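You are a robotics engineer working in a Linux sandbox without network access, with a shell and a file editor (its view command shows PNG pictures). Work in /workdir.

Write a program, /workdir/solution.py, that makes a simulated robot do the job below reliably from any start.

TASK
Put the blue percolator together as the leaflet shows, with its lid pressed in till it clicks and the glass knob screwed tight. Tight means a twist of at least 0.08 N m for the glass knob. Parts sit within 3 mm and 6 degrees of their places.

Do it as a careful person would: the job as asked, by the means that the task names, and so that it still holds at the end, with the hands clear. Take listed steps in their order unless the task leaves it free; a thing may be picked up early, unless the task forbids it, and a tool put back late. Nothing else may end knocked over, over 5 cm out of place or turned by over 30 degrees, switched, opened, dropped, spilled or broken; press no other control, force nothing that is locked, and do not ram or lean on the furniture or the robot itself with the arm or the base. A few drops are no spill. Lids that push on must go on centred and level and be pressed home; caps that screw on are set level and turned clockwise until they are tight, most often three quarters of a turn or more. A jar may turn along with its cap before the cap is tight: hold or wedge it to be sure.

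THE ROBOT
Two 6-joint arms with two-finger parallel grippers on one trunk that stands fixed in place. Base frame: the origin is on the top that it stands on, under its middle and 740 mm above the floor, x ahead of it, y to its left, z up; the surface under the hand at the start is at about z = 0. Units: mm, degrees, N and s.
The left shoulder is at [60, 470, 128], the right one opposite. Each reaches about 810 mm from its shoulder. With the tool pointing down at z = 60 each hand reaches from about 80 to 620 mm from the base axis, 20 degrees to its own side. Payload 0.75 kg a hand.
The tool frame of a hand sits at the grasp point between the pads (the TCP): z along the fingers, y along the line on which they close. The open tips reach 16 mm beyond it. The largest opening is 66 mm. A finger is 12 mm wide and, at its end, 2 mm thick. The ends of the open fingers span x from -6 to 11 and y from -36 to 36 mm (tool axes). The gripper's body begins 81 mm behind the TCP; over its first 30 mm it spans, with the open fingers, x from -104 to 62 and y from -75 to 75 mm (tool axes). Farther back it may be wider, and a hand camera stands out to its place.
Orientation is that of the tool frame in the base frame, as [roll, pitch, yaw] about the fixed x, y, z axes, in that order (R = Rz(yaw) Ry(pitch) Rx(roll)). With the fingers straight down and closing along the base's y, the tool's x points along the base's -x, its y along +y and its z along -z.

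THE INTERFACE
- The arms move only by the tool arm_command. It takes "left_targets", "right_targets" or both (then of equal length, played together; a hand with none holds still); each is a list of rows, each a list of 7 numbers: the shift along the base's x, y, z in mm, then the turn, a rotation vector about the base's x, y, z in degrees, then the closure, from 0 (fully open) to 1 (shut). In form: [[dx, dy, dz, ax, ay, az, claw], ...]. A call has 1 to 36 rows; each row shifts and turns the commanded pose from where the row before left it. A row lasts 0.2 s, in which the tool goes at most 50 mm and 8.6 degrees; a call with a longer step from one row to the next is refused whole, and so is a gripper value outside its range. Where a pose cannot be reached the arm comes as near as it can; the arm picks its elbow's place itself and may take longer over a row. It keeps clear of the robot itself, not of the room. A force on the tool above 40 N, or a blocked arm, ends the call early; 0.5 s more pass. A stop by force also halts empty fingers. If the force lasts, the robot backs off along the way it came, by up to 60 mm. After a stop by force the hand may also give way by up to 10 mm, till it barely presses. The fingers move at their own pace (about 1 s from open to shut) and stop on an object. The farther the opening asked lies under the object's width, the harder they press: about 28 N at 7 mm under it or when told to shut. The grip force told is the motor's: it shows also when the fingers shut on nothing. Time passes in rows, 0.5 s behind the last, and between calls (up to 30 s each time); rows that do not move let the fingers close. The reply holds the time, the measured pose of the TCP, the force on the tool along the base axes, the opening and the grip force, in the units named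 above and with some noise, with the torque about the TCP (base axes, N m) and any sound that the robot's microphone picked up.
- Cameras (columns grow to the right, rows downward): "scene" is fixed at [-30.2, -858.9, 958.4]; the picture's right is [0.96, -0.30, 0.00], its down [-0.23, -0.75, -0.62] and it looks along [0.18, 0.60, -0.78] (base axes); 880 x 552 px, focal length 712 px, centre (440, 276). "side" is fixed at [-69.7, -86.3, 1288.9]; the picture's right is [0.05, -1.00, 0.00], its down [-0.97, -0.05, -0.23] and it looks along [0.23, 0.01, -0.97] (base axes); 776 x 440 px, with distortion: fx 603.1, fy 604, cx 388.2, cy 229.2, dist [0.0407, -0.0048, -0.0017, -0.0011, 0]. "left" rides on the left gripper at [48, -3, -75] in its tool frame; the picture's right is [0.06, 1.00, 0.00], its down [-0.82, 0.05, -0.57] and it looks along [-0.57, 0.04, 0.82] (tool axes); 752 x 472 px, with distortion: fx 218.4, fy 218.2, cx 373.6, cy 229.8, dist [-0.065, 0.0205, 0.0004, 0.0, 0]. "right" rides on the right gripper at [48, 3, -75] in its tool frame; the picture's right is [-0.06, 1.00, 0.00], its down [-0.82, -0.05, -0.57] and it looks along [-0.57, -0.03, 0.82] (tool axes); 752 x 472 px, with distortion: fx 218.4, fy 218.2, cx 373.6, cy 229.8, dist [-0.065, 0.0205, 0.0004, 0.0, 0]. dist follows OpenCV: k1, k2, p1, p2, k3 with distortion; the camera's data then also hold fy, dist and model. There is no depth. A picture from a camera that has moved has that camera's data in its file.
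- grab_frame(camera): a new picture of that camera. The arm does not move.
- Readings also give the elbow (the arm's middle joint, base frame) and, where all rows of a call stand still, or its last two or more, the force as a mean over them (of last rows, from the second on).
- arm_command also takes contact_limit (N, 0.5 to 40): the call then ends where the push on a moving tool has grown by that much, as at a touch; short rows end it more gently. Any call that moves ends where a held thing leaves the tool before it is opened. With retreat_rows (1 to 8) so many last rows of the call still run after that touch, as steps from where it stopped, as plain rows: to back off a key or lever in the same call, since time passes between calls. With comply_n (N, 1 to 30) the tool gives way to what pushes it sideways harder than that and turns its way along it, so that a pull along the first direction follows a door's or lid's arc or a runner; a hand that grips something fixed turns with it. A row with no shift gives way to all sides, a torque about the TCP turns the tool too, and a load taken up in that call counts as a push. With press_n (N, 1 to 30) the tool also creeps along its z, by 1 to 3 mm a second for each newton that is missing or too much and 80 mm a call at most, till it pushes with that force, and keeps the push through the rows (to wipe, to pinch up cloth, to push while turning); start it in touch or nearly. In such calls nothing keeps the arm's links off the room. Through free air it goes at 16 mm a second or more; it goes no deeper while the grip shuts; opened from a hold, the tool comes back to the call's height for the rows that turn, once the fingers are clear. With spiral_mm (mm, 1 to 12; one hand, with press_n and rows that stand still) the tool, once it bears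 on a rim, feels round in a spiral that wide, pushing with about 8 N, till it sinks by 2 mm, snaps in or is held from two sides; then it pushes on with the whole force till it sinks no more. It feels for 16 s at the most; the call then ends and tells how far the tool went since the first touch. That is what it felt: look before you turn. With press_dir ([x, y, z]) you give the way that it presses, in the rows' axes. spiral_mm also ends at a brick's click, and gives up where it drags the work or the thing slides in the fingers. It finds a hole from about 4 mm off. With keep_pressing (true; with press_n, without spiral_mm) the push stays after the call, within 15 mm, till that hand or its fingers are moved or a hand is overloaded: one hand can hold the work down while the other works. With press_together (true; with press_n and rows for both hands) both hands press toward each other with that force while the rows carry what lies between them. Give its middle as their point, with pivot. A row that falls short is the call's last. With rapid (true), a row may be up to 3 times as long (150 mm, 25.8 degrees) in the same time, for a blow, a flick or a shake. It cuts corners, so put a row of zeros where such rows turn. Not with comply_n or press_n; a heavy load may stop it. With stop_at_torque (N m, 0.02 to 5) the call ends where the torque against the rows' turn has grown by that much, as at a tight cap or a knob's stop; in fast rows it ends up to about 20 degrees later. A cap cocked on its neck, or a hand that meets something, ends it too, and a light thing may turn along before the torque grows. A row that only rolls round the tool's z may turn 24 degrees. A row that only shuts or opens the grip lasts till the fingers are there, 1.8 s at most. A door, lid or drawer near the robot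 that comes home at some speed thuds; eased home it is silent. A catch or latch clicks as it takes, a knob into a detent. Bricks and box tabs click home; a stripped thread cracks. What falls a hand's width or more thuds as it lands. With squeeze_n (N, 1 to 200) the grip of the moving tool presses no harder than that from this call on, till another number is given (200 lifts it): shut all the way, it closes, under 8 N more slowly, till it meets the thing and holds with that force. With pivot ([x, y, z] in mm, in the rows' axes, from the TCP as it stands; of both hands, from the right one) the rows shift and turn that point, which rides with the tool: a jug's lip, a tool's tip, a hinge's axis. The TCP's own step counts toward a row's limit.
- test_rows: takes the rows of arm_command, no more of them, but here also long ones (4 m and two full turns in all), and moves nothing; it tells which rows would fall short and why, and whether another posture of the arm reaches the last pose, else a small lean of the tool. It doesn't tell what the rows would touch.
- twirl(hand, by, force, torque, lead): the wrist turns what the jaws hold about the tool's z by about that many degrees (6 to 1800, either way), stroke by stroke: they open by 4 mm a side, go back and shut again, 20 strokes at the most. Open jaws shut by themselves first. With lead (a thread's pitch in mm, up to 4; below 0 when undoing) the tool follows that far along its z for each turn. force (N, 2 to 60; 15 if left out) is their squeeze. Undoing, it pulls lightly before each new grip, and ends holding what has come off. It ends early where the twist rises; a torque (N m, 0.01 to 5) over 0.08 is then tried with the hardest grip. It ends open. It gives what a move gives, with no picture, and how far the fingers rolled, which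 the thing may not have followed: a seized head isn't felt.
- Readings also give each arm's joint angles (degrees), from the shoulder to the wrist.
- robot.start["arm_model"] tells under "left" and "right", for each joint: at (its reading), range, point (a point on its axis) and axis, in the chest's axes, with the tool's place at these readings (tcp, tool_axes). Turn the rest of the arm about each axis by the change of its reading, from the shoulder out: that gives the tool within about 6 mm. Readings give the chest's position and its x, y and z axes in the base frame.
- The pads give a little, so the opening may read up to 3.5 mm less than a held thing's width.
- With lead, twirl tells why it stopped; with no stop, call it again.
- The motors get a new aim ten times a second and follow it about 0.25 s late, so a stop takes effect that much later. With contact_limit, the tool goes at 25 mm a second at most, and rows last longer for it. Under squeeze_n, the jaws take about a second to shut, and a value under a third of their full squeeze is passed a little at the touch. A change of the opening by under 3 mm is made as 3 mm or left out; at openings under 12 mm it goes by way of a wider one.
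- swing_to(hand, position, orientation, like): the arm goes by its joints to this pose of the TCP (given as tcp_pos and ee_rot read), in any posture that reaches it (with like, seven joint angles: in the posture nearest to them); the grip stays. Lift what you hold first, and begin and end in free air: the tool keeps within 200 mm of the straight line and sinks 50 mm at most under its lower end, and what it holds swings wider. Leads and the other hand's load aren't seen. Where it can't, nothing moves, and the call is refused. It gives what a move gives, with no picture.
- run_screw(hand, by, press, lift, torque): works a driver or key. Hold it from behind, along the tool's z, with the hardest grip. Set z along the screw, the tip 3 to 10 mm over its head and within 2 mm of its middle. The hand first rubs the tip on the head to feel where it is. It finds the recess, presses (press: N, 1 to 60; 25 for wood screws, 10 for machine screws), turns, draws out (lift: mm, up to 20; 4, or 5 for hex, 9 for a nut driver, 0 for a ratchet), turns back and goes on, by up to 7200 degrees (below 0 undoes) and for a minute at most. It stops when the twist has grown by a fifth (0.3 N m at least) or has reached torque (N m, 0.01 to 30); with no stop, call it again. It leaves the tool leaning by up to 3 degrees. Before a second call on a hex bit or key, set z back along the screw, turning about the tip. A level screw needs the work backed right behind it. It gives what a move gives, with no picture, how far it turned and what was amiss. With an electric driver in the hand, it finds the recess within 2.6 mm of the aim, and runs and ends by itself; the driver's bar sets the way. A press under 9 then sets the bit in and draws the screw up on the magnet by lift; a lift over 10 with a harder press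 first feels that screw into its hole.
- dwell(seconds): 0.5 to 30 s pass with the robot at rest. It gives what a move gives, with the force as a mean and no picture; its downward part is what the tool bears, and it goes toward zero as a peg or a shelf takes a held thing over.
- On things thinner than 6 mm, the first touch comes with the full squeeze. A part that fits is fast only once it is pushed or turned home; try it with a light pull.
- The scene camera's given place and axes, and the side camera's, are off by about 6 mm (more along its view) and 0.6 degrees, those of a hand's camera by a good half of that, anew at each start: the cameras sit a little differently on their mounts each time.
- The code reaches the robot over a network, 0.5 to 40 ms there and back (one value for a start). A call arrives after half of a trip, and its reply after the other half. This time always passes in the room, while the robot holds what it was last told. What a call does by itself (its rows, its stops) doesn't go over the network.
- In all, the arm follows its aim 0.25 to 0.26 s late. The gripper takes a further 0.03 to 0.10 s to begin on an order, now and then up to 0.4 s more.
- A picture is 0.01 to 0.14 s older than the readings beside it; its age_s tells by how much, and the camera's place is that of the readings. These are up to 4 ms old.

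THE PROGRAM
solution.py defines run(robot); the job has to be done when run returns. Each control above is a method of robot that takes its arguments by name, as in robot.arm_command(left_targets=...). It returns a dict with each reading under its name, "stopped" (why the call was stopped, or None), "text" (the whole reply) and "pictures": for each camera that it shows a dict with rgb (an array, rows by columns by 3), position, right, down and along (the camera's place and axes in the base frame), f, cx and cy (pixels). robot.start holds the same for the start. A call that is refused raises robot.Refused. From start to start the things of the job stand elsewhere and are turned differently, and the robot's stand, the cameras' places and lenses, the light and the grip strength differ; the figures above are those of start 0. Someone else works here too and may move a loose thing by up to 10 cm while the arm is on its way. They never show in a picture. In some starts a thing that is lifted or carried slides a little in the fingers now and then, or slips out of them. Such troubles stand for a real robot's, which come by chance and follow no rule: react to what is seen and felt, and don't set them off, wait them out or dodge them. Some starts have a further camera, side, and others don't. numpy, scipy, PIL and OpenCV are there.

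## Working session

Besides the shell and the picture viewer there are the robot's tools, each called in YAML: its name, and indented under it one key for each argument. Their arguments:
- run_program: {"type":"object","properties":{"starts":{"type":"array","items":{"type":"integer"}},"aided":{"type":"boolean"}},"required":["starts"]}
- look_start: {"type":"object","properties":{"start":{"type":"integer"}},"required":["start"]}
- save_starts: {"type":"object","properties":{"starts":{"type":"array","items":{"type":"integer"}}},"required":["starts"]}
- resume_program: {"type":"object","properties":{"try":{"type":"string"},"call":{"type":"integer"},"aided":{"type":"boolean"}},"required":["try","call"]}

Start 0 reads:
t: 0.0
left_tcp_pos: [396.6, 469.6, 296.1]
left_ee_rot: [179.9, -0.8, 179.7]
left_ft_force: [0.2, -0.4, -0.8]
left_wrist_torque: [-0.02, 0.0, -0.04]
left_finger_gap: 66.0
left_grasp_force: 0.1
left_joint angles: [0.1, -2.4, 0.0, 79.7, -0.1, 103.5, -0.2]
left_elbow: [106.9, 470.1, 429.9]
right_tcp_pos: [354.7, -397.2, 300.4]
right_ee_rot: [-179.7, -0.7, -179.9]
right_ft_force: [-0.1, 0.0, -0.4]
right_wrist_torque: [-0.02, 0.0, -0.02]
right_finger_gap: 66.0
right_grasp_force: 0.0
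right_joint angles: [13.9, -8.6, 0.0, 85.7, -0.1, 103.7, 13.8]
right_elbow: [74.0, -467.1, 434.1]
chest position: [-0.1, -0.2, 127.9]
chest axes: [[1.0, 0.0004, 0.0], [-0.0004, 1.0, 0.0], [0.0, 0.0, 1.0]]
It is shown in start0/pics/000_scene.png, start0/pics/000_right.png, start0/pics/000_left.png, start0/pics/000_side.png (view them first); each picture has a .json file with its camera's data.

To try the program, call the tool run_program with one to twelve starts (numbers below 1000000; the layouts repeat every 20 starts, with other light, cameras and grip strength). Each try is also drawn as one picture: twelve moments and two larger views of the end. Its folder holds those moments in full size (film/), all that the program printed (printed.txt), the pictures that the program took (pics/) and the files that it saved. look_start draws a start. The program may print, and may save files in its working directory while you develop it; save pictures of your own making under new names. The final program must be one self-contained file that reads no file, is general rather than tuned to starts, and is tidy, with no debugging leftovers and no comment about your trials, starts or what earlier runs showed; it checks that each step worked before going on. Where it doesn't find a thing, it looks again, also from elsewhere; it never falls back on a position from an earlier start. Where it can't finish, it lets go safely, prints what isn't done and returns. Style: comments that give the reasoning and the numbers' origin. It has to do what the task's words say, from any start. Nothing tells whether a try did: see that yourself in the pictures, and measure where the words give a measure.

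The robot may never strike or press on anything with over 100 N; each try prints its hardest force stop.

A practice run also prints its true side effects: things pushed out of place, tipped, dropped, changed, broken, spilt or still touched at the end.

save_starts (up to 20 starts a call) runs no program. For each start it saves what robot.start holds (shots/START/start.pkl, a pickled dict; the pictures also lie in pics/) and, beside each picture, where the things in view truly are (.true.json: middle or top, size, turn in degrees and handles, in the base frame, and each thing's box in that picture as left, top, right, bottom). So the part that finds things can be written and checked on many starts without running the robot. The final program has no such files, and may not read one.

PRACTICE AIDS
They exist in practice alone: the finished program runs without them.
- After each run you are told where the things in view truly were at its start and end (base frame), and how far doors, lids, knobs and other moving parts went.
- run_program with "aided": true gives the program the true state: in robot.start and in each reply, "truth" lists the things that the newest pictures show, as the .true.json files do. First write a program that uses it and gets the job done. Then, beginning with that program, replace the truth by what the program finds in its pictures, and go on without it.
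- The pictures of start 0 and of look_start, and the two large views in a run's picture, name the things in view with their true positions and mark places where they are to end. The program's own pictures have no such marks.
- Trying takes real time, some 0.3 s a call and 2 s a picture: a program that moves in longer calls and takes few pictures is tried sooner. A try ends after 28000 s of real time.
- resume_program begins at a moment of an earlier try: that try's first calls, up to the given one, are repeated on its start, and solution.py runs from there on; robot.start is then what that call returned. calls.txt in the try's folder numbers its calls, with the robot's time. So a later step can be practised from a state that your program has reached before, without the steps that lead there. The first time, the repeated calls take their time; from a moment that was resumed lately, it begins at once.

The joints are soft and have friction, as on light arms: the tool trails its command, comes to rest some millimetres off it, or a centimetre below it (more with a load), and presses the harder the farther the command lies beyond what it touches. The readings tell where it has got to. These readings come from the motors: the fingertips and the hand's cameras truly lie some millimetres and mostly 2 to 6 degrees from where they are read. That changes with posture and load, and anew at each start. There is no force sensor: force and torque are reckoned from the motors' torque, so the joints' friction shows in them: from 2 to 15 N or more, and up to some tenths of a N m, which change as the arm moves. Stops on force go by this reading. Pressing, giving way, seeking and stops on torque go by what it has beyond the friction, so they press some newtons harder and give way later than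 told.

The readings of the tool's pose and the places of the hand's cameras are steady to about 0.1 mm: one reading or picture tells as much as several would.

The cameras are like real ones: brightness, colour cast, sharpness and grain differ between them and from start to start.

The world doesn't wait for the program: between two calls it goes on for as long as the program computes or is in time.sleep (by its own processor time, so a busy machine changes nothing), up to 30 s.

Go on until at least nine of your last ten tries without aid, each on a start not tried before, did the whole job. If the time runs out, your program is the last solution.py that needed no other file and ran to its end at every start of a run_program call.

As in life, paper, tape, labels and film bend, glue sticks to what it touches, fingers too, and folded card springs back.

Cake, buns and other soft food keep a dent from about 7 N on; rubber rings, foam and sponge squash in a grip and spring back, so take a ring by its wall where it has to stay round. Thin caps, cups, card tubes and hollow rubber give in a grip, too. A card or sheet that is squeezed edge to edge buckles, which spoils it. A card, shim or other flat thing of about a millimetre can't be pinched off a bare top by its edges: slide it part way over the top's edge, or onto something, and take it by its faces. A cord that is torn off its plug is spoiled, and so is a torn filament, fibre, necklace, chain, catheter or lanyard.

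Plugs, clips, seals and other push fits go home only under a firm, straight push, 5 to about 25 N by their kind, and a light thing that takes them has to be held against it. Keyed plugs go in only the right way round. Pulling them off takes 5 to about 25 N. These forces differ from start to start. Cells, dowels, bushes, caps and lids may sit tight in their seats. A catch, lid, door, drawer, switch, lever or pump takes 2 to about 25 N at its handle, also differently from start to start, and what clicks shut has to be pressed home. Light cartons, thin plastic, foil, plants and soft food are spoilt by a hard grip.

```bash
cd /workdir; ls -laR . | head -50; for f in start0/pics/*.json; do echo $f; cat $f; echo; done; nproc; python3 -V
```

```text
.:
total 16
drwxr-xr-x  4 agent agent 4096 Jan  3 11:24 .
drwxr-xr-x 22 root  root  4096 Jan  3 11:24 ..
drwxr-xr-x  2 agent agent 4096 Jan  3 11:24 pics
drwxr-xr-x  3 agent agent 4096 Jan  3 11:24 start0

./pics:
total 8
drwxr-xr-x 2 agent agent 4096 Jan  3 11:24 .
drwxr-xr-x 4 agent agent 4096 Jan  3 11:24 ..

./start0:
total 12
drwxr-xr-x 3 agent agent 4096 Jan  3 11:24 .
drwxr-xr-x 4 agent agent 4096 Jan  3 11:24 ..
drwxr-xr-x 2 agent agent 4096 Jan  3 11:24 pics

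./start0/pics:
total 1860
drwxr-xr-x 2 agent agent   4096 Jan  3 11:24 .
drwxr-xr-x 3 agent agent   4096 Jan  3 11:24 ..
-rw-r--r-- 1 agent agent    268 Jan  1  1970 000_left.json
-rw-r--r-- 1 agent agent 320380 Jan  1  1970 000_left.png
-rw-r--r-- 1 agent agent    272 Jan  1  1970 000_right.json
-rw-r--r-- 1 agent agent 486606 Jan  1  1970 000_right.png
-rw-r--r-- 1 agent agent    196 Jan  1  1970 000_scene.json
-rw-r--r-- 1 agent agent 613554 Jan  1  1970 000_scene.png
-rw-r--r-- 1 agent agent    276 Jan  1  1970 000_side.json
-rw-r--r-- 1 agent agent 453177 Jan  1  1970 000_side.png
start0/pics/000_left.json
{"position": [349.5, 466.7, 371.1], "right": [-0.0555, 0.9985, 0.0031], "down": [0.8251, 0.044, 0.5633], "along": [0.5622, 0.0339, -0.8262], "f": 218.4, "cx": 373.6, "cy": 229.8, "fy": 218.2, "dist": [-0.065, 0.0205, 0.0004, 0.0, 0], "model": "radial", "age_s": 0.037}
start0/pics/000_right.json
{"position": [307.0, -393.8, 375.3], "right": [0.0582, 0.9983, -0.0058], "down": [0.8241, -0.0448, 0.5648], "along": [0.5635, -0.0377, -0.8252], "f": 218.4, "cx": 373.6, "cy": 229.8, "fy": 218.2, "dist": [-0.065, 0.0205, 0.0004, 0.0, 0], "model": "radial", "age_s": 0.027}
start0/pics/000_scene.json
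{"position": [-30.2, -858.9, 958.4], "right": [0.9553, -0.2956, 0.0], "down": [-0.2311, -0.7467, -0.6237], "along": [0.1844, 0.5958, -0.7817], "f": 712.4, "cx": 440.0, "cy": 276.0, "age_s": 0.029}
start0/pics/000_side.json
{"position": [-69.7, -86.3, 1288.9], "right": [0.0498, -0.9988, 0.0], "down": [-0.9723, -0.0484, -0.2286], "along": [0.2283, 0.0114, -0.9735], "f": 603.1, "cx": 388.2, "cy": 229.2, "fy": 604.0, "dist": [0.0407, -0.0048, -0.0017, -0.0011, 0], "model": "radial", "age_s": 0.045}
2
Python 3.13.15
```

View /workdir/start0/pics/000_scene.png

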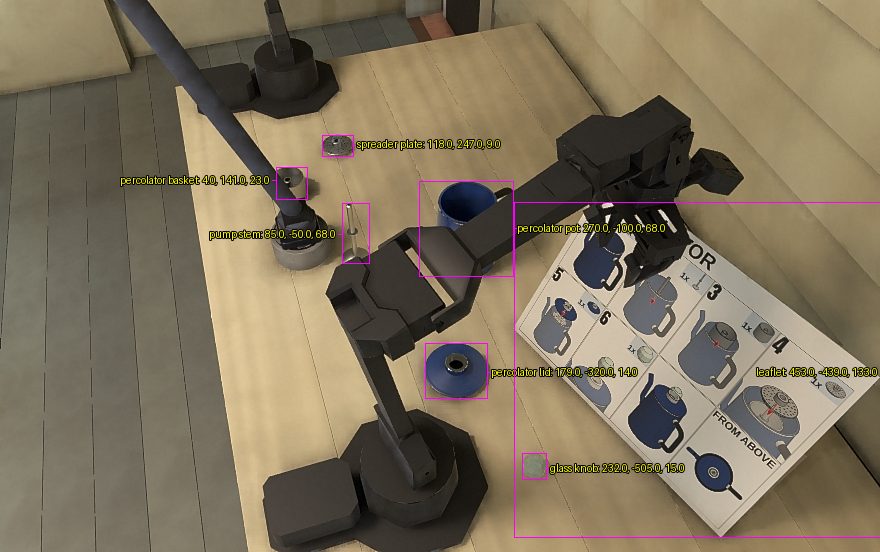

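View /workdir/start0/pics/000_side.png

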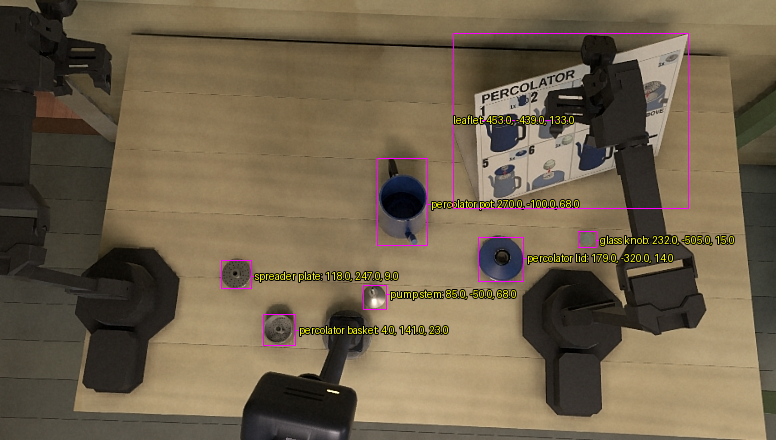

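View /workdir/start0/pics/000_left.png

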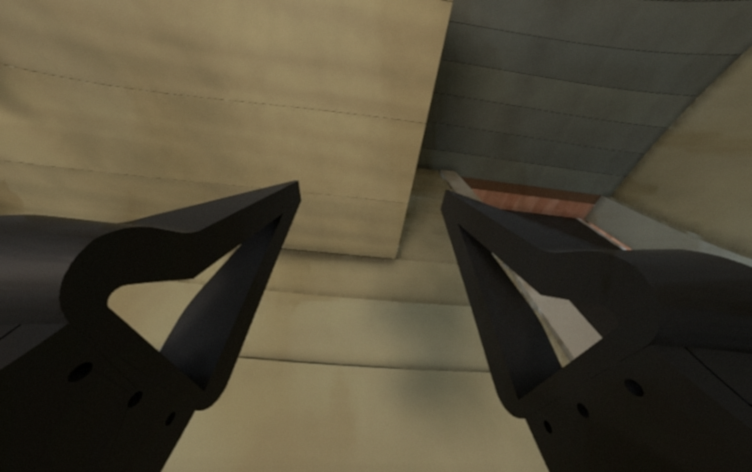

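View /workdir/start0/pics/000_right.png

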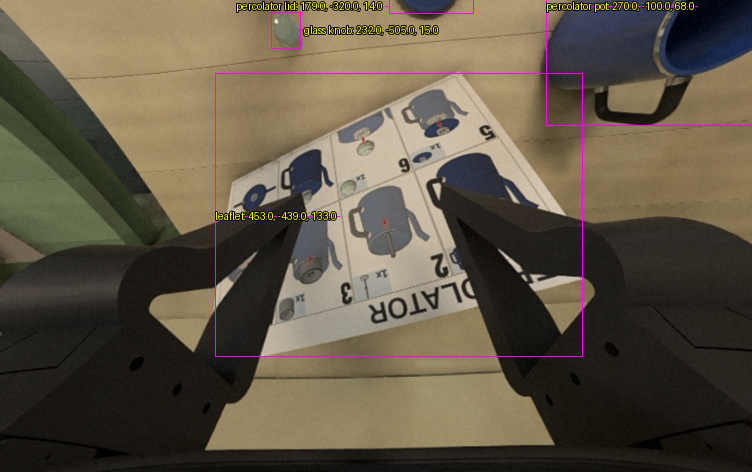

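save_starts:
  starts: [0,1,2,3,4,5,6,7,8,9,10,11,12,13,14,15,16,17,18,19]

```text
shots/0: start.pkl, pics/000_scene.true.json, pics/000_right.true.json, pics/000_left.true.json, pics/000_side.true.json
shots/1: start.pkl, pics/000_scene.true.json, pics/000_right.true.json, pics/000_left.true.json, pics/000_side.true.json
shots/2: start.pkl, pics/000_scene.true.json, pics/000_right.true.json, pics/000_left.true.json, pics/000_side.true.json
shots/3: start.pkl, pics/000_scene.true.json, pics/000_right.true.json, pics/000_left.true.json, pics/000_side.true.json
shots/4: start.pkl, pics/000_scene.true.json, pics/000_right.true.json, pics/000_left.true.json, pics/000_side.true.json
shots/5: start.pkl, pics/000_scene.true.json, pics/000_right.true.json, pics/000_left.true.json, pics/000_side.true.json
shots/6: start.pkl, pics/000_scene.true.json, pics/000_right.true.json, pics/000_left.true.json, pics/000_side.true.json
shots/7: start.pkl, pics/000_scene.true.json, pics/000_right.true.json, pics/000_left.true.json, pics/000_side.true.json
shots/8: start.pkl, pics/000_scene.true.json, pics/000_right.true.json, pics/000_left.true.json, pics/000_side.true.json
shots/9: start.pkl, pics/000_scene.true.json, pics/000_right.true.json, pics/000_left.true.json, pics/000_side.true.json
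shots/10: start.pkl, pics/000_scene.true.json, pics/000_right.true.json, pics/000_left.true.json, pics/000_side.true.json
shots/11: start.pkl, pics/000_scene.true.json, pics/000_right.true.json, pics/000_left.true.json, pics/000_side.true.json
shots/12: start.pkl, pics/000_scene.true.json, pics/000_right.true.json, pics/000_left.true.json, pics/000_side.true.json
shots/13: start.pkl, pics/000_scene.true.json, pics/000_right.true.json, pics/000_left.true.json, pics/000_side.true.json
shots/14: start.pkl, pics/000_scene.true.json, pics/000_right.true.json, pics/000_left.true.json, pics/000_side.true.json
shots/15: start.pkl, pics/000_scene.true.json, pics/000_right.true.json, pics/000_left.true.json, pics/000_side.true.json
shots/16: start.pkl, pics/000_scene.true.json, pics/000_right.true.json, pics/000_left.true.json, pics/000_side.true.json
shots/17: start.pkl, pics/000_scene.true.json, pics/000_right.true.json, pics/000_left.true.json, pics/000_side.true.json
shots/18: start.pkl, pics/000_scene.true.json, pics/000_right.true.json, pics/000_left.true.json, pics/000_side.true.json
shots/19: start.pkl, pics/000_scene.true.json, pics/000_right.true.json, pics/000_left.true.json, pics/000_side.true.json
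```

```bash
cd /workdir; ls shots/0 shots/0/pics shots/1/pics; cat shots/0/pics/000_scene.true.json; echo; cat shots/0/pics/000_side.true.json; echo; python3 -c "
import pickle
s=pickle.load(open('shots/0/start.pkl','rb'))
for k,v in s.items():
    if k=='pictures':
        for c,p in v.items(): print(c,{a:(b if a!='rgb' else b.shape) for a,b in p.items()})
    else: print(k,v)
"
```

```text
shots/0:
pics
start.pkl

shots/0/pics:
000_left.json
000_left.png
000_left.true.json
000_right.json
000_right.png
000_right.true.json
000_scene.json
000_scene.png
000_scene.true.json
000_side.json
000_side.png
000_side.true.json

shots/1/pics:
000_left.json
000_left.png
000_left.true.json
000_right.json
000_right.png
000_right.true.json
000_scene.json
000_scene.png
000_scene.true.json
000_side.json
000_side.png
000_side.true.json
{"time_s": 0.0, "things": [{"name": "percolator pot", "centre": [270.0, -100.0, 68.0], "size": [197.0, 110.0, 135.0], "yaw": 17.0, "tilt": 0, "foot_top_z": [0.0, 135.0], "box": [419, 181, 513, 276]}, {"name": "pump stem", "centre": [85.0, -50.0, 68.0], "size": [50.0, 50.0, 135.0], "yaw": 91.0, "tilt": 0, "foot_top_z": [0.0, 135.0], "box": [342, 203, 369, 263]}, {"name": "percolator basket", "centre": [4.0, 141.0, 23.0], "size": [60.0, 60.0, 45.0], "yaw": -179.0, "tilt": 0, "foot_top_z": [0.0, 45.0], "box": [276, 167, 307, 199]}, {"name": "spreader plate", "centre": [118.0, 247.0, 9.0], "size": [62.0, 62.0, 18.0], "yaw": -97.0, "tilt": 0, "foot_top_z": [0.0, 18.0], "box": [322, 135, 353, 156]}, {"name": "percolator lid", "centre": [179.0, -320.0, 14.0], "size": [97.0, 97.0, 28.0], "yaw": 18.0, "tilt": 0, "foot_top_z": [0.0, 28.0], "box": [425, 343, 487, 398]}, {"name": "glass knob", "centre": [232.0, -505.0, 15.0], "size": [34.0, 34.0, 30.0], "yaw": 30.0, "tilt":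 0, "foot_top_z": [0.0, 30.0], "box": [522, 453, 546, 479]}, {"name": "leaflet", "centre": [453.0, -439.0, 133.0], "size": [420.0, 193.0, 265.0], "yaw": -71.0, "tilt": 0, "foot_top_z": [0.0, 265.0], "box": [514, 202, 880, 537]}]}
{"time_s": 0.0, "things": [{"name": "percolator pot", "centre": [270.0, -100.0, 68.0], "size": [197.0, 110.0, 135.0], "yaw": 17.0, "tilt": 0, "foot_top_z": [0.0, 135.0], "box": [377, 158, 427, 245]}, {"name": "pump stem", "centre": [85.0, -50.0, 68.0], "size": [50.0, 50.0, 135.0], "yaw": 91.0, "tilt": 0, "foot_top_z": [0.0, 135.0], "box": [363, 285, 386, 309]}, {"name": "percolator basket", "centre": [4.0, 141.0, 23.0], "size": [60.0, 60.0, 45.0], "yaw": -179.0, "tilt": 0, "foot_top_z": [0.0, 45.0], "box": [263, 314, 295, 345]}, {"name": "spreader plate", "centre": [118.0, 247.0, 9.0], "size": [62.0, 62.0, 18.0], "yaw": -97.0, "tilt": 0, "foot_top_z": [0.0, 18.0], "box": [221, 260, 251, 288]}, {"name": "percolator lid", "centre": [179.0, -320.0, 14.0], "size": [97.0, 97.0, 28.0], "yaw": 18.0, "tilt": 0, "foot_top_z": [0.0, 28.0], "box": [478, 237, 523, 281]}, {"name": "glass knob", "centre": [232.0, -505.0, 15.0], "size": [34.0, 34.0, 30.0], "yaw": 30.0, "tilt": 0, "foot_top_z": [0.0, 30.0], "box": [578, 231, 596, 247]}, {"name": "leaflet", "centre": [453.0, -439.0, 133.0], "size": [420.0, 193.0, 265.0], "yaw": -71.0, "tilt": 0, "foot_top_z": [0.0, 265.0], "box": [453, 33, 688, 208]}]}
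stopped None
text t: 0.0
left_tcp_pos: [396.6, 469.6, 296.1]
left_ee_rot: [179.9, -0.8, 179.7]
left_ft_force: [0.2, -0.4, -0.8]
left_wrist_torque: [-0.02, 0.0, -0.04]
left_finger_gap: 66.0
left_grasp_force: 0.1
left_joint angles: [0.1, -2.4, 0.0, 79.7, -0.1, 103.5, -0.2]
left_elbow: [106.9, 470.1, 429.9]
right_tcp_pos: [354.7, -397.2, 300.4]
right_ee_rot: [-179.7, -0.7, -179.9]
right_ft_force: [-0.1, 0.0, -0.4]
right_wrist_torque: [-0.02, 0.0, -0.02]
right_finger_gap: 66.0
right_grasp_force: 0.0
right_joint angles: [13.9, -8.6, 0.0, 85.7, -0.1, 103.7, 13.8]
right_elbow: [74.0, -467.1, 434.1]
chest position: [-0.1, -0.2, 127.9]
chest axes: [[1.0, 0.0004, 0.0], [-0.0004, 1.0, 0.0], [0.0, 0.0, 1.0]]
t 0.0
left_tcp_pos [396.6, 469.6, 296.1]
left_ee_rot [179.9, -0.8, 179.7]
left_ft_force [0.2, -0.4, -0.8]
left_wrist_torque [-0.02, 0.0, -0.04]
left_finger_gap 66.0
left_grasp_force 0.1
left_joint angles [0.1, -2.4, 0.0, 79.7, -0.1, 103.5, -0.2]
left_elbow [106.9, 470.1, 429.9]
right_tcp_pos [354.7, -397.2, 300.4]
right_ee_rot [-179.7, -0.7, -179.9]
right_ft_force [-0.1, 0.0, -0.4]
right_wrist_torque [-0.02, 0.0, -0.02]
right_finger_gap 66.0
right_grasp_force 0.0
right_joint angles [13.9, -8.6, 0.0, 85.7, -0.1, 103.7, 13.8]
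right_elbow [74.0, -467.1, 434.1]
chest position [-0.1, -0.2, 127.9]
chest axes [[1.0, 0.0004, 0.0], [-0.0004, 1.0, 0.0], [0.0, 0.0, 1.0]]
scene {'position': array([ -30.2, -858.9,  958.4]), 'right': array([ 0.9553, -0.2956,  0.    ]), 'down': array([-0.2311, -0.7467, -0.6237]), 'along': array([ 0.1844,  0.5958, -0.7817]), 'f': 712.4, 'cx': 440.0, 'cy': 276.0, 'age_s': 0.029, 'rgb': (552, 880, 3)}
right {'position': array([ 307. , -393.8,  375.3]), 'right': array([ 0.0582,  0.9983, -0.0058]), 'down': array([ 0.8241, -0.0448,  0.5648]), 'along': array([ 0.5635, -0.0377, -0.8252]), 'f': 218.4, 'cx': 373.6, 'cy': 229.8, 'fy': 218.2, 'dist': array([-0.065 ,  0.0205,  0.0004,  0.    ,  0.    ]), 'model': 'radial', 'age_s': 0.027, 'rgb': (472, 752, 3)}
left {'position': array([349.5, 466.7, 371.1]), 'right': array([-0.0555,  0.9985,  0.0031]), 'down': array([0.8251, 0.044 , 0.5633]), 'along': array([ 0.5622,  0.0339, -0.8262]), 'f': 218.4, 'cx': 373.6, 'cy': 229.8, 'fy': 218.2, 'dist': array([-0.065 ,  0.0205,  0.0004,  0.    ,  0.    ]), 'model': 'radial', 'age_s': 0.037, 'rgb': (472, 752, 3)}
side {'position': array([ -69.7,  -86.3, 1288.9]), 'right': array([ 0.0498, -0.9988,  0.    ]), 'down': array([-0.9723, -0.0484, -0.2286]), 'along': array([ 0.2283,  0.0114, -0.9735]), 'f': 603.1, 'cx': 388.2, 'cy': 229.2, 'fy': 604.0, 'dist': array([ 0.0407, -0.0048, -0.0017, -0.0011,  0.    ]), 'model': 'radial', 'age_s': 0.045, 'rgb': (440, 776, 3)}
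arm_model {'left': {'at': [0.15, -2.38, 0.0, 79.74, -0.15, 103.49, -0.22], 'range': [[-175.0, 175.0], [-104.0, 70.0], [0.0, 0.0], [2.0, 178.0], [-175.0, 175.0], [-105.0, 126.0], [-175.0, 175.0]], 'point': [[60.0, 470.0, -48.0], [60.0, 470.0, 0.0], [60.0, 470.0, 0.0], [107.0, 469.9, 302.2], [302.2, 469.4, 346.0], [399.8, 469.1, 367.9], [398.2, 469.4, 263.1]], 'axis': [[0.0, 0.0, -1.0], [0.0026, 1.0, 0.0], [0.0, 0.0, 0.0], [0.0026, 1.0, 0.0], [-0.9758, 0.0025, -0.2188], [0.002, 1.0, 0.0025], [0.0148, -0.0026, 0.9999]], 'slides': [False, False, False, False, False, False, False], 'tcp': [396.9, 469.6, 168.2], 'tool_axes': [[-0.9999, 0.0051, 0.014], [0.0051, 1.0, 0.0025], [-0.014, 0.0026, -0.9999]]}, 'right': {'at': [13.89, -8.61, 0.0, 85.75, -0.09, 103.67, 13.77], 'range': [[-175.0, 175.0], [-104.0, 70.0], [0.0, 0.0], [2.0, 178.0], [-175.0, 175.0], [-105.0, 126.0], [-175.0, 175.0]], 'point': [[60.0, -470.0, -48.0], [60.0, -470.0, 0.0], [60.0, -470.0, 0.0], [73.5, -466.6, 305.6], [262.8, -419.8, 350.1], [357.5, -396.4, 372.4], [356.1, -396.9, 267.6]], 'axis': [[0.0, 0.0, 1.0], [-0.2401, 0.9707, 0.0], [0.0, 0.0, 0.0], [-0.2401, 0.9707, 0.0], [0.9464, 0.2341, 0.2226], [-0.2398, 0.9708, -0.0016], [-0.0133, -0.0049, -0.9999]], 'slides': [False, False, False, False, False, False, False], 'tcp': [354.9, -397.4, 172.6], 'tool_axes': [[-0.9999, -0.0009, 0.0125], [-0.001, 1.0, -0.0049], [-0.0125, -0.0049, -0.9999]]}}
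```

```bash
cd /workdir; python3 -c "
import json,pickle,os
for s in range(20):
    T={}
    for c in ['scene','side','left','right']:
        f=f'shots/{s}/pics/000_{c}.true.json'
        if os.path.exists(f):
            for t in json.load(open(f))['things']:
                T.setdefault(t['name'],[t,[]])[1].append(c[:2])
    st=pickle.load(open(f'shots/{s}/start.pkl','rb'))
    print('START',s,list(st['pictures']),st['left_tcp_pos'],st['right_tcp_pos'],st['chest position'], st['pictures']['scene']['position'])
    for n,(t,c) in T.items(): print('   ',n,t['centre'],t['size'],t['yaw'],t['tilt'],c, {k:v for k,v in t.items() if k not in ('name','centre','size','yaw','tilt','box','foot_top_z')})
"
```

```text
START 0 ['scene', 'right', 'left', 'side'] [396.6, 469.6, 296.1] [354.7, -397.2, 300.4] [-0.1, -0.2, 127.9] [ -30.2 -858.9  958.4]
    percolator pot [270.0, -100.0, 68.0] [197.0, 110.0, 135.0] 17.0 0 ['sc', 'si', 'le', 'ri'] {}
    pump stem [85.0, -50.0, 68.0] [50.0, 50.0, 135.0] 91.0 0 ['sc', 'si', 'le', 'ri'] {}
    percolator basket [4.0, 141.0, 23.0] [60.0, 60.0, 45.0] -179.0 0 ['sc', 'si', 'le', 'ri'] {}
    spreader plate [118.0, 247.0, 9.0] [62.0, 62.0, 18.0] -97.0 0 ['sc', 'si', 'le', 'ri'] {}
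    percolator lid [179.0, -320.0, 14.0] [97.0, 97.0, 28.0] 18.0 0 ['sc', 'si', 'le', 'ri'] {}
    glass knob [232.0, -505.0, 15.0] [34.0, 34.0, 30.0] 30.0 0 ['sc', 'si', 'le', 'ri'] {}
    leaflet [453.0, -439.0, 133.0] [420.0, 193.0, 265.0] -71.0 0 ['sc', 'si', 'le', 'ri'] {}
START 1 ['scene', 'right', 'left', 'side'] [266.9, 109.5, 282.5] [264.2, -115.4, 294.8] [-0.0, -0.1, 128.0] [-119.8 -710.2 1004.8]
    percolator pot [218.0, 18.0, 68.0] [197.0, 110.0, 135.0] -13.0 0 ['sc', 'si', 'le', 'ri'] {}
    pump stem [310.0, 141.0, 68.0] [50.0, 50.0, 135.0] 179.0 0 ['sc', 'si', 'le', 'ri'] {}
    percolator basket [-4.0, 146.0, 23.0] [60.0, 60.0, 45.0] 174.0 0 ['sc', 'si', 'le', 'ri'] {}
    spreader plate [431.0, 187.0, 9.0] [62.0, 62.0, 18.0] 47.0 0 ['sc', 'si', 'le', 'ri'] {}
    percolator lid [47.0, -140.0, 14.0] [97.0, 97.0, 28.0] -171.0 0 ['sc', 'si', 'le', 'ri'] {}
    glass knob [191.0, -487.0, 15.0] [34.0, 34.0, 30.0] 156.0 0 ['sc', 'si', 'le', 'ri'] {}
    leaflet [398.0, -383.0, 133.0] [420.0, 193.0, 265.0] -91.0 0 ['sc', 'si', 'le', 'ri'] {}
START 2 ['scene', 'right', 'left', 'side'] [344.0, 236.7, 261.1] [338.3, -97.5, 260.0] [-0.1, -0.1, 128.0] [-368.3  616.4  800.6]
    percolator pot [243.0, 73.0, 68.0] [197.0, 110.0, 135.0] -130.0 0 ['sc', 'si', 'le', 'ri'] {}
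    pump stem [323.0, 421.0, 68.0] [50.0, 50.0, 135.0] -153.0 0 ['sc', 'si', 'le', 'ri'] {}
    percolator basket [135.0, 313.0, 23.0] [60.0, 60.0, 45.0] -32.0 0 ['sc', 'si', 'le', 'ri'] {}
    spreader plate [335.0, 255.0, 9.0] [62.0, 62.0, 18.0] -148.0 0 ['sc', 'si', 'le', 'ri'] {}
    percolator lid [218.0, -280.0, 14.0] [97.0, 97.0, 28.0] -125.0 0 ['sc', 'si', 'le', 'ri'] {}
    glass knob [321.0, -417.0, 15.0] [34.0, 34.0, 30.0] 124.0 0 ['sc', 'si', 'le', 'ri'] {}
    leaflet [490.0, -453.0, 133.0] [420.0, 193.0, 265.0] -93.0 0 ['sc', 'si', 'le', 'ri'] {}
START 3 ['scene', 'right', 'left', 'side'] [300.8, 397.7, 304.0] [300.6, -470.1, 325.0] [0.0, -0.1, 127.9] [-373.3  286.2  968.5]
    percolator pot [257.0, 195.0, 68.0] [197.0, 110.0, 135.0] 82.0 0 ['sc', 'si', 'le', 'ri'] {}
    pump stem [147.0, -22.0, 68.0] [50.0, 50.0, 135.0] -53.0 0 ['sc', 'si', 'le', 'ri'] {}
    percolator basket [33.0, 180.0, 23.0] [60.0, 60.0, 45.0] 169.0 0 ['sc', 'si', 'le', 'ri'] {}
    spreader plate [-84.0, 251.0, 9.0] [62.0, 62.0, 18.0] -83.0 0 ['sc', 'si', 'le', 'ri'] {}
    percolator lid [217.0, -137.0, 14.0] [97.0, 97.0, 28.0] 98.0 0 ['sc', 'si', 'le', 'ri'] {}
    glass knob [86.0, -115.0, 15.0] [34.0, 34.0, 30.0] 124.0 0 ['sc', 'si', 'le', 'ri'] {}
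    leaflet [469.0, -252.0, 133.0] [420.0, 193.0, 265.0] -80.0 0 ['sc', 'si', 'le', 'ri'] {}
START 4 ['scene', 'right', 'left', 'side'] [396.9, 469.7, 291.9] [305.4, -285.9, 298.1] [-0.0, 0.1, 128.2] [-430.7 1354.  1083.2]
    percolator pot [205.0, -159.0, 68.0] [197.0, 110.0, 135.0] 16.0 0 ['sc', 'si', 'le', 'ri'] {}
    pump stem [375.0, -122.0, 68.0] [50.0, 50.0, 135.0] 6.0 0 ['sc', 'si', 'le', 'ri'] {}
    percolator basket [285.0, 358.0, 23.0] [60.0, 60.0, 45.0] -92.0 0 ['sc', 'si', 'le', 'ri'] {}
    spreader plate [491.0, 231.0, 9.0] [62.0, 62.0, 18.0] -21.0 0 ['sc', 'si', 'le', 'ri'] {}
    percolator lid [332.0, -397.0, 14.0] [97.0, 97.0, 28.0] 104.0 0 ['sc', 'si', 'le', 'ri'] {}
    glass knob [200.0, -427.0, 15.0] [34.0, 34.0, 30.0] 48.0 0 ['sc', 'si', 'le', 'ri'] {}
    leaflet [596.0, -386.0, 133.0] [420.0, 193.0, 265.0] -101.0 0 ['sc', 'si', 'le', 'ri'] {}
START 5 ['scene', 'right', 'left', 'side'] [396.8, 468.9, 283.7] [282.2, -309.3, 289.3] [-0.1, 0.2, 128.1] [-324.7 -798.5 1351.2]
    percolator pot [217.0, -224.0, 68.0] [197.0, 110.0, 135.0] -23.0 0 ['sc', 'si', 'le', 'ri'] {}
    pump stem [210.0, -53.0, 68.0] [50.0, 50.0, 135.0] 167.0 0 ['sc', 'si', 'le', 'ri'] {}
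    percolator basket [117.0, 188.0, 23.0] [60.0, 60.0, 45.0] -128.0 0 ['sc', 'si', 'le', 'ri'] {}
    spreader plate [470.0, 175.0, 9.0] [62.0, 62.0, 18.0] -34.0 0 ['sc', 'si', 'le', 'ri'] {}
    percolator lid [357.0, -664.0, 14.0] [97.0, 97.0, 28.0] -23.0 0 ['sc', 'si', 'le', 'ri'] {}
    glass knob [325.0, -439.0, 15.0] [34.0, 34.0, 30.0] -7.0 0 ['sc', 'si', 'le', 'ri'] {}
    leaflet [614.0, -342.0, 133.0] [420.0, 193.0, 265.0] -101.0 0 ['sc', 'si', 'le', 'ri'] {}
START 6 ['scene', 'right', 'left', 'side'] [396.9, 469.3, 279.2] [365.7, -426.3, 284.4] [-0.2, 0.1, 128.1] [-954.8 -855.1 1253.1]
    percolator pot [281.0, -113.0, 68.0] [197.0, 110.0, 135.0] -101.0 0 ['sc', 'si', 'le', 'ri'] {}
    pump stem [144.0, 78.0, 68.0] [50.0, 50.0, 135.0] 38.0 0 ['sc', 'si', 'le', 'ri'] {}
    percolator basket [325.0, 86.0, 23.0] [60.0, 60.0, 45.0] -67.0 0 ['sc', 'si', 'le', 'ri'] {}
    spreader plate [88.0, 252.0, 9.0] [62.0, 62.0, 18.0] -134.0 0 ['sc', 'si', 'le', 'ri'] {}
    percolator lid [284.0, -434.0, 14.0] [97.0, 97.0, 28.0] 124.0 0 ['sc', 'si', 'le', 'ri'] {}
    glass knob [261.0, -276.0, 15.0] [34.0, 34.0, 30.0] 177.0 0 ['sc', 'si', 'le', 'ri'] {}
    leaflet [505.0, -477.0, 133.0] [420.0, 193.0, 265.0] -105.0 0 ['sc', 'si', 'le', 'ri'] {}
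START 7 ['scene', 'right', 'left', 'side'] [338.9, 97.0, 259.3] [317.1, -154.6, 280.7] [-0.1, 0.1, 127.9] [ 175.  -868.5  770.3]
    percolator pot [237.0, -69.0, 68.0] [197.0, 110.0, 135.0] 171.0 0 ['sc', 'si', 'le', 'ri'] {}
    pump stem [285.0, 125.0, 68.0] [50.0, 50.0, 135.0] -57.0 0 ['sc', 'si', 'le', 'ri'] {}
    percolator basket [274.0, 253.0, 23.0] [60.0, 60.0, 45.0] 164.0 0 ['sc', 'si', 'le', 'ri'] {}
    spreader plate [294.0, 385.0, 9.0] [62.0, 62.0, 18.0] -90.0 0 ['sc', 'si', 'le', 'ri'] {}
    percolator lid [280.0, -218.0, 14.0] [97.0, 97.0, 28.0] 105.0 0 ['sc', 'si', 'le', 'ri'] {}
    glass knob [414.0, -372.0, 15.0] [34.0, 34.0, 30.0] 98.0 0 ['sc', 'si', 'le', 'ri'] {}
    leaflet [684.0, -300.0, 133.0] [420.0, 193.0, 265.0] -81.0 0 ['sc', 'si', 'le', 'ri'] {}
START 8 ['scene', 'right', 'left', 'side'] [300.3, 470.4, 311.0] [258.6, -375.7, 316.4] [0.1, -0.0, 127.9] [-485.9 -883.9 1110.6]
    percolator pot [223.0, -169.0, 68.0] [197.0, 110.0, 135.0] -24.0 0 ['sc', 'si', 'le', 'ri'] {}
    pump stem [337.0, 134.0, 68.0] [50.0, 50.0, 135.0] 83.0 0 ['sc', 'si', 'le', 'ri'] {}
    percolator basket [242.0, 144.0, 23.0] [60.0, 60.0, 45.0] -80.0 0 ['sc', 'si', 'le', 'ri'] {}
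    spreader plate [372.0, 302.0, 9.0] [62.0, 62.0, 18.0] 55.0 0 ['sc', 'si', 'le', 'ri'] {}
    percolator lid [361.0, -354.0, 14.0] [97.0, 97.0, 28.0] 100.0 0 ['sc', 'si', 'le', 'ri'] {}
    glass knob [234.0, -498.0, 15.0] [34.0, 34.0, 30.0] 166.0 0 ['sc', 'si', 'le', 'ri'] {}
    leaflet [608.0, -425.0, 133.0] [420.0, 193.0, 265.0] -86.0 0 ['sc', 'si', 'le', 'ri'] {}
START 9 ['scene', 'right', 'left', 'side'] [395.6, 471.0, 255.4] [310.0, -366.8, 261.8] [-0.0, 0.1, 127.9] [-254.   725.6  799.8]
    percolator pot [317.0, -129.0, 68.0] [197.0, 110.0, 135.0] -90.0 0 ['sc', 'si', 'le', 'ri'] {}
    pump stem [212.0, 162.0, 68.0] [50.0, 50.0, 135.0] -179.0 0 ['sc', 'si', 'le', 'ri'] {}
    percolator basket [39.0, 110.0, 23.0] [60.0, 60.0, 45.0] 40.0 0 ['sc', 'si', 'le', 'ri'] {}
    spreader plate [336.0, 328.0, 9.0] [62.0, 62.0, 18.0] -34.0 0 ['sc', 'si', 'le', 'ri'] {}
    percolator lid [126.0, -183.0, 14.0] [97.0, 97.0, 28.0] 138.0 0 ['sc', 'si', 'le', 'ri'] {}
    glass knob [333.0, -544.0, 15.0] [34.0, 34.0, 30.0] -39.0 0 ['sc', 'si', 'le', 'ri'] {}
    leaflet [562.0, -371.0, 133.0] [420.0, 193.0, 265.0] -86.0 0 ['sc', 'si', 'le', 'ri'] {}
START 10 ['scene', 'right', 'left', 'side'] [396.4, 471.2, 257.7] [307.5, -319.0, 261.8] [0.1, -0.1, 128.0] [ -849.  -1149.7  1284.4]
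    percolator pot [257.0, -58.0, 68.0] [197.0, 110.0, 135.0] 174.0 0 ['sc', 'si', 'le', 'ri'] {}
    pump stem [61.0, -92.0, 68.0] [50.0, 50.0, 135.0] 41.0 0 ['sc', 'si', 'le', 'ri'] {}
    percolator basket [170.0, 154.0, 23.0] [60.0, 60.0, 45.0] -31.0 0 ['sc', 'si', 'le', 'ri'] {}
    spreader plate [281.0, 164.0, 9.0] [62.0, 62.0, 18.0] -145.0 0 ['sc', 'si', 'le', 'ri'] {}
    percolator lid [39.0, -307.0, 14.0] [97.0, 97.0, 28.0] 55.0 0 ['sc', 'si', 'le', 'ri'] {}
    glass knob [200.0, -516.0, 15.0] [34.0, 34.0, 30.0] 136.0 0 ['sc', 'si', 'le', 'ri'] {}
    leaflet [413.0, -463.0, 133.0] [420.0, 193.0, 265.0] -99.0 0 ['sc', 'si', 'le', 'ri'] {}
START 11 ['scene', 'right', 'left', 'side'] [300.1, 470.5, 305.9] [331.7, -365.1, 311.2] [0.0, 0.2, 128.2] [-503.8  541.  1302. ]
    percolator pot [174.0, -129.0, 68.0] [197.0, 110.0, 135.0] 20.0 0 ['sc', 'si', 'le', 'ri'] {}
    pump stem [188.0, 73.0, 68.0] [50.0, 50.0, 135.0] -150.0 0 ['sc', 'si', 'le', 'ri'] {}
    percolator basket [74.0, 205.0, 23.0] [60.0, 60.0, 45.0] -119.0 0 ['sc', 'si', 'le', 'ri'] {}
    spreader plate [215.0, 330.0, 9.0] [62.0, 62.0, 18.0] 139.0 0 ['sc', 'si', 'le', 'ri'] {}
    percolator lid [226.0, -317.0, 14.0] [97.0, 97.0, 28.0] -3.0 0 ['sc', 'si', 'le', 'ri'] {}
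    glass knob [106.0, -318.0, 15.0] [34.0, 34.0, 30.0] 36.0 0 ['sc', 'si', 'le', 'ri'] {}
    leaflet [458.0, -364.0, 133.0] [420.0, 193.0, 265.0] -85.0 0 ['sc', 'si', 'le', 'ri'] {}
START 12 ['scene', 'right', 'left', 'side'] [300.8, 469.8, 309.8] [316.6, -458.9, 313.6] [0.1, 0.1, 128.1] [-335.7  574.9  938.1]
    percolator pot [152.0, -122.0, 68.0] [197.0, 110.0, 135.0] 162.0 0 ['sc', 'si', 'le', 'ri'] {}
    pump stem [172.0, 37.0, 68.0] [50.0, 50.0, 135.0] -93.0 0 ['sc', 'si', 'le', 'ri'] {}
    percolator basket [196.0, 120.0, 23.0] [60.0, 60.0, 45.0] 157.0 0 ['sc', 'si', 'le', 'ri'] {}
    spreader plate [100.0, 246.0, 9.0] [62.0, 62.0, 18.0] -42.0 0 ['sc', 'si', 'le', 'ri'] {}
    percolator lid [82.0, -295.0, 14.0] [97.0, 97.0, 28.0] -105.0 0 ['sc', 'si', 'le', 'ri'] {}
    glass knob [336.0, -350.0, 15.0] [34.0, 34.0, 30.0] 41.0 0 ['sc', 'si', 'le', 'ri'] {}
    leaflet [471.0, -459.0, 133.0] [420.0, 193.0, 265.0] -94.0 0 ['sc', 'si', 'le', 'ri'] {}
START 13 ['scene', 'right', 'left', 'side'] [300.8, 470.4, 324.9] [274.9, -418.0, 362.1] [-0.0, -0.0, 128.0] [-186.   610.4  966. ]
    percolator pot [57.0, -263.0, 68.0] [197.0, 110.0, 135.0] 173.0 0 ['sc', 'si', 'le', 'ri'] {}
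    pump stem [239.0, -82.0, 68.0] [50.0, 50.0, 135.0] -136.0 0 ['sc', 'si', 'le', 'ri'] {}
    percolator basket [145.0, -62.0, 23.0] [60.0, 60.0, 45.0] 83.0 0 ['sc', 'si', 'le', 'ri'] {}
    spreader plate [178.0, 45.0, 9.0] [62.0, 62.0, 18.0] 129.0 0 ['sc', 'si', 'le', 'ri'] {}
    percolator lid [328.0, -304.0, 14.0] [97.0, 97.0, 28.0] -142.0 0 ['sc', 'si', 'le', 'ri'] {}
    glass knob [302.0, -593.0, 15.0] [34.0, 34.0, 30.0] -49.0 0 ['sc', 'si', 'le', 'ri'] {}
    leaflet [509.0, -462.0, 133.0] [420.0, 193.0, 265.0] -97.0 0 ['sc', 'si', 'le', 'ri'] {}
START 14 ['scene', 'right', 'left', 'side'] [395.9, 469.1, 254.8] [381.9, -450.3, 260.8] [-0.1, -0.1, 127.9] [-388.5  491.9  877.9]
    percolator pot [152.0, -171.0, 68.0] [197.0, 110.0, 135.0] 29.0 0 ['sc', 'si', 'le', 'ri'] {}
    pump stem [373.0, -63.0, 68.0] [50.0, 50.0, 135.0] 31.0 0 ['sc', 'si', 'le', 'ri'] {}
    percolator basket [324.0, 51.0, 23.0] [60.0, 60.0, 45.0] -136.0 0 ['sc', 'si', 'le', 'ri'] {}
    spreader plate [374.0, 192.0, 9.0] [62.0, 62.0, 18.0] 9.0 0 ['sc', 'si', 'le', 'ri'] {}
    percolator lid [262.0, -418.0, 14.0] [97.0, 97.0, 28.0] 58.0 0 ['sc', 'si', 'le', 'ri'] {}
    glass knob [210.0, -569.0, 15.0] [34.0, 34.0, 30.0] 176.0 0 ['sc', 'si', 'le', 'ri'] {}
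    leaflet [563.0, -414.0, 133.0] [420.0, 193.0, 265.0] -84.0 0 ['sc', 'si', 'le', 'ri'] {}
START 15 ['scene', 'right', 'left', 'side'] [396.0, 469.7, 256.0] [418.4, -430.7, 261.5] [-0.1, 0.2, 128.0] [-118.8  702.3  853.1]
    percolator pot [227.0, -233.0, 68.0] [197.0, 110.0, 135.0] -175.0 0 ['sc', 'si', 'le', 'ri'] {}
    pump stem [301.0, -35.0, 68.0] [50.0, 50.0, 135.0] 130.0 0 ['sc', 'si', 'le', 'ri'] {}
    percolator basket [319.0, 390.0, 23.0] [60.0, 60.0, 45.0] -130.0 0 ['sc', 'si', 'le', 'ri'] {}
    spreader plate [266.0, 64.0, 9.0] [62.0, 62.0, 18.0] -168.0 0 ['sc', 'si', 'le', 'ri'] {}
    percolator lid [311.0, -442.0, 14.0] [97.0, 97.0, 28.0] 171.0 0 ['sc', 'si', 'le', 'ri'] {}
    glass knob [177.0, -407.0, 15.0] [34.0, 34.0, 30.0] -121.0 0 ['sc', 'si', 'le', 'ri'] {}
    leaflet [532.0, -471.0, 133.0] [420.0, 193.0, 265.0] -92.0 0 ['sc', 'si', 'le', 'ri'] {}
START 16 ['scene', 'right', 'left', 'side'] [395.6, 469.4, 255.3] [249.6, -368.5, 261.9] [-0.1, 0.1, 128.1] [-136.4  590.5  927.8]
    percolator pot [293.0, -146.0, 68.0] [197.0, 110.0, 135.0] -171.0 0 ['sc', 'si', 'le', 'ri'] {}
    pump stem [265.0, 138.0, 68.0] [50.0, 50.0, 135.0] -26.0 0 ['sc', 'si', 'le', 'ri'] {}
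    percolator basket [198.0, 20.0, 23.0] [60.0, 60.0, 45.0] 175.0 0 ['sc', 'si', 'le', 'ri'] {}
    spreader plate [340.0, 236.0, 9.0] [62.0, 62.0, 18.0] 79.0 0 ['sc', 'si', 'le', 'ri'] {}
    percolator lid [308.0, -310.0, 14.0] [97.0, 97.0, 28.0] -93.0 0 ['sc', 'si', 'le', 'ri'] {}
    glass knob [216.0, -429.0, 15.0] [34.0, 34.0, 30.0] -46.0 0 ['sc', 'si', 'le', 'ri'] {}
    leaflet [574.0, -455.0, 133.0] [420.0, 193.0, 265.0] -102.0 0 ['sc', 'si', 'le', 'ri'] {}
START 17 ['scene', 'right', 'left', 'side'] [309.4, 170.2, 260.8] [278.3, -77.1, 292.4] [-0.0, 0.1, 127.9] [-268.7 -719.1  654.5]
    percolator pot [241.0, -15.0, 68.0] [197.0, 110.0, 135.0] -73.0 0 ['sc', 'si', 'le', 'ri'] {}
    pump stem [418.0, 225.0, 68.0] [50.0, 50.0, 135.0] -64.0 0 ['sc', 'si', 'le', 'ri'] {}
    percolator basket [289.0, 308.0, 23.0] [60.0, 60.0, 45.0] 160.0 0 ['sc', 'si', 'le', 'ri'] {}
    spreader plate [312.0, 197.0, 9.0] [62.0, 62.0, 18.0] -142.0 0 ['sc', 'si', 'le', 'ri'] {}
    percolator lid [270.0, -218.0, 14.0] [97.0, 97.0, 28.0] -100.0 0 ['sc', 'si', 'le', 'ri'] {}
    glass knob [267.0, -498.0, 15.0] [34.0, 34.0, 30.0] 139.0 0 ['sc', 'si', 'le', 'ri'] {}
    leaflet [604.0, -270.0, 133.0] [420.0, 193.0, 265.0] -105.0 0 ['sc', 'si', 'le', 'ri'] {}
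START 18 ['scene', 'right', 'left', 'side'] [300.5, 470.3, 324.9] [299.1, -432.5, 352.1] [0.2, -0.1, 128.0] [-161.1 -687.3  953.9]
    percolator pot [262.0, -173.0, 68.0] [197.0, 110.0, 135.0] -160.0 0 ['sc', 'si', 'le', 'ri'] {}
    pump stem [46.0, -147.0, 68.0] [50.0, 50.0, 135.0] 34.0 0 ['sc', 'si', 'le', 'ri'] {}
    percolator basket [319.0, 152.0, 23.0] [60.0, 60.0, 45.0] -104.0 0 ['sc', 'si', 'le', 'ri'] {}
    spreader plate [288.0, 11.0, 9.0] [62.0, 62.0, 18.0] -167.0 0 ['sc', 'si', 'le', 'ri'] {}
    percolator lid [221.0, -568.0, 14.0] [97.0, 97.0, 28.0] -99.0 0 ['sc', 'si', 'le', 'ri'] {}
    glass knob [149.0, -349.0, 15.0] [34.0, 34.0, 30.0] 87.0 0 ['sc', 'si', 'le', 'ri'] {}
    leaflet [540.0, -425.0, 133.0] [420.0, 193.0, 265.0] -80.0 0 ['sc', 'si', 'le', 'ri'] {}
START 19 ['scene', 'right', 'left', 'side'] [300.3, 470.3, 319.3] [272.1, -226.4, 322.2] [-0.1, 0.1, 128.2] [-570.7  922.9  864.2]
    percolator pot [250.0, -69.0, 68.0] [197.0, 110.0, 135.0] 128.0 0 ['sc', 'si', 'le', 'ri'] {}
    pump stem [76.0, 284.0, 68.0] [50.0, 50.0, 135.0] 67.0 0 ['sc', 'si', 'le', 'ri'] {}
    percolator basket [138.0, 118.0, 23.0] [60.0, 60.0, 45.0] -91.0 0 ['sc', 'si', 'le', 'ri'] {}
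    spreader plate [244.0, 175.0, 9.0] [62.0, 62.0, 18.0] -101.0 0 ['sc', 'si', 'le', 'ri'] {}
    percolator lid [368.0, -348.0, 14.0] [97.0, 97.0, 28.0] -40.0 0 ['sc', 'si', 'le', 'ri'] {}
    glass knob [78.0, -337.0, 15.0] [34.0, 34.0, 30.0] 132.0 0 ['sc', 'si', 'le', 'ri'] {}
    leaflet [583.0, -351.0, 133.0] [420.0, 193.0, 265.0] -82.0 0 ['sc', 'si', 'le', 'ri'] {}
```

```bash
cd /workdir; mkdir -p tmp; python3 -c "
from PIL import Image
for k in range(0,20,4):
    W=Image.new('RGB',(1760,1104))
    for i in range(4):
        W.paste(Image.open(f'shots/{k+i}/pics/000_scene.png'),((i%2)*880,(i//2)*552))
    W.save(f'tmp/scene_{k}.png')
"
```

```text
(no output)
```

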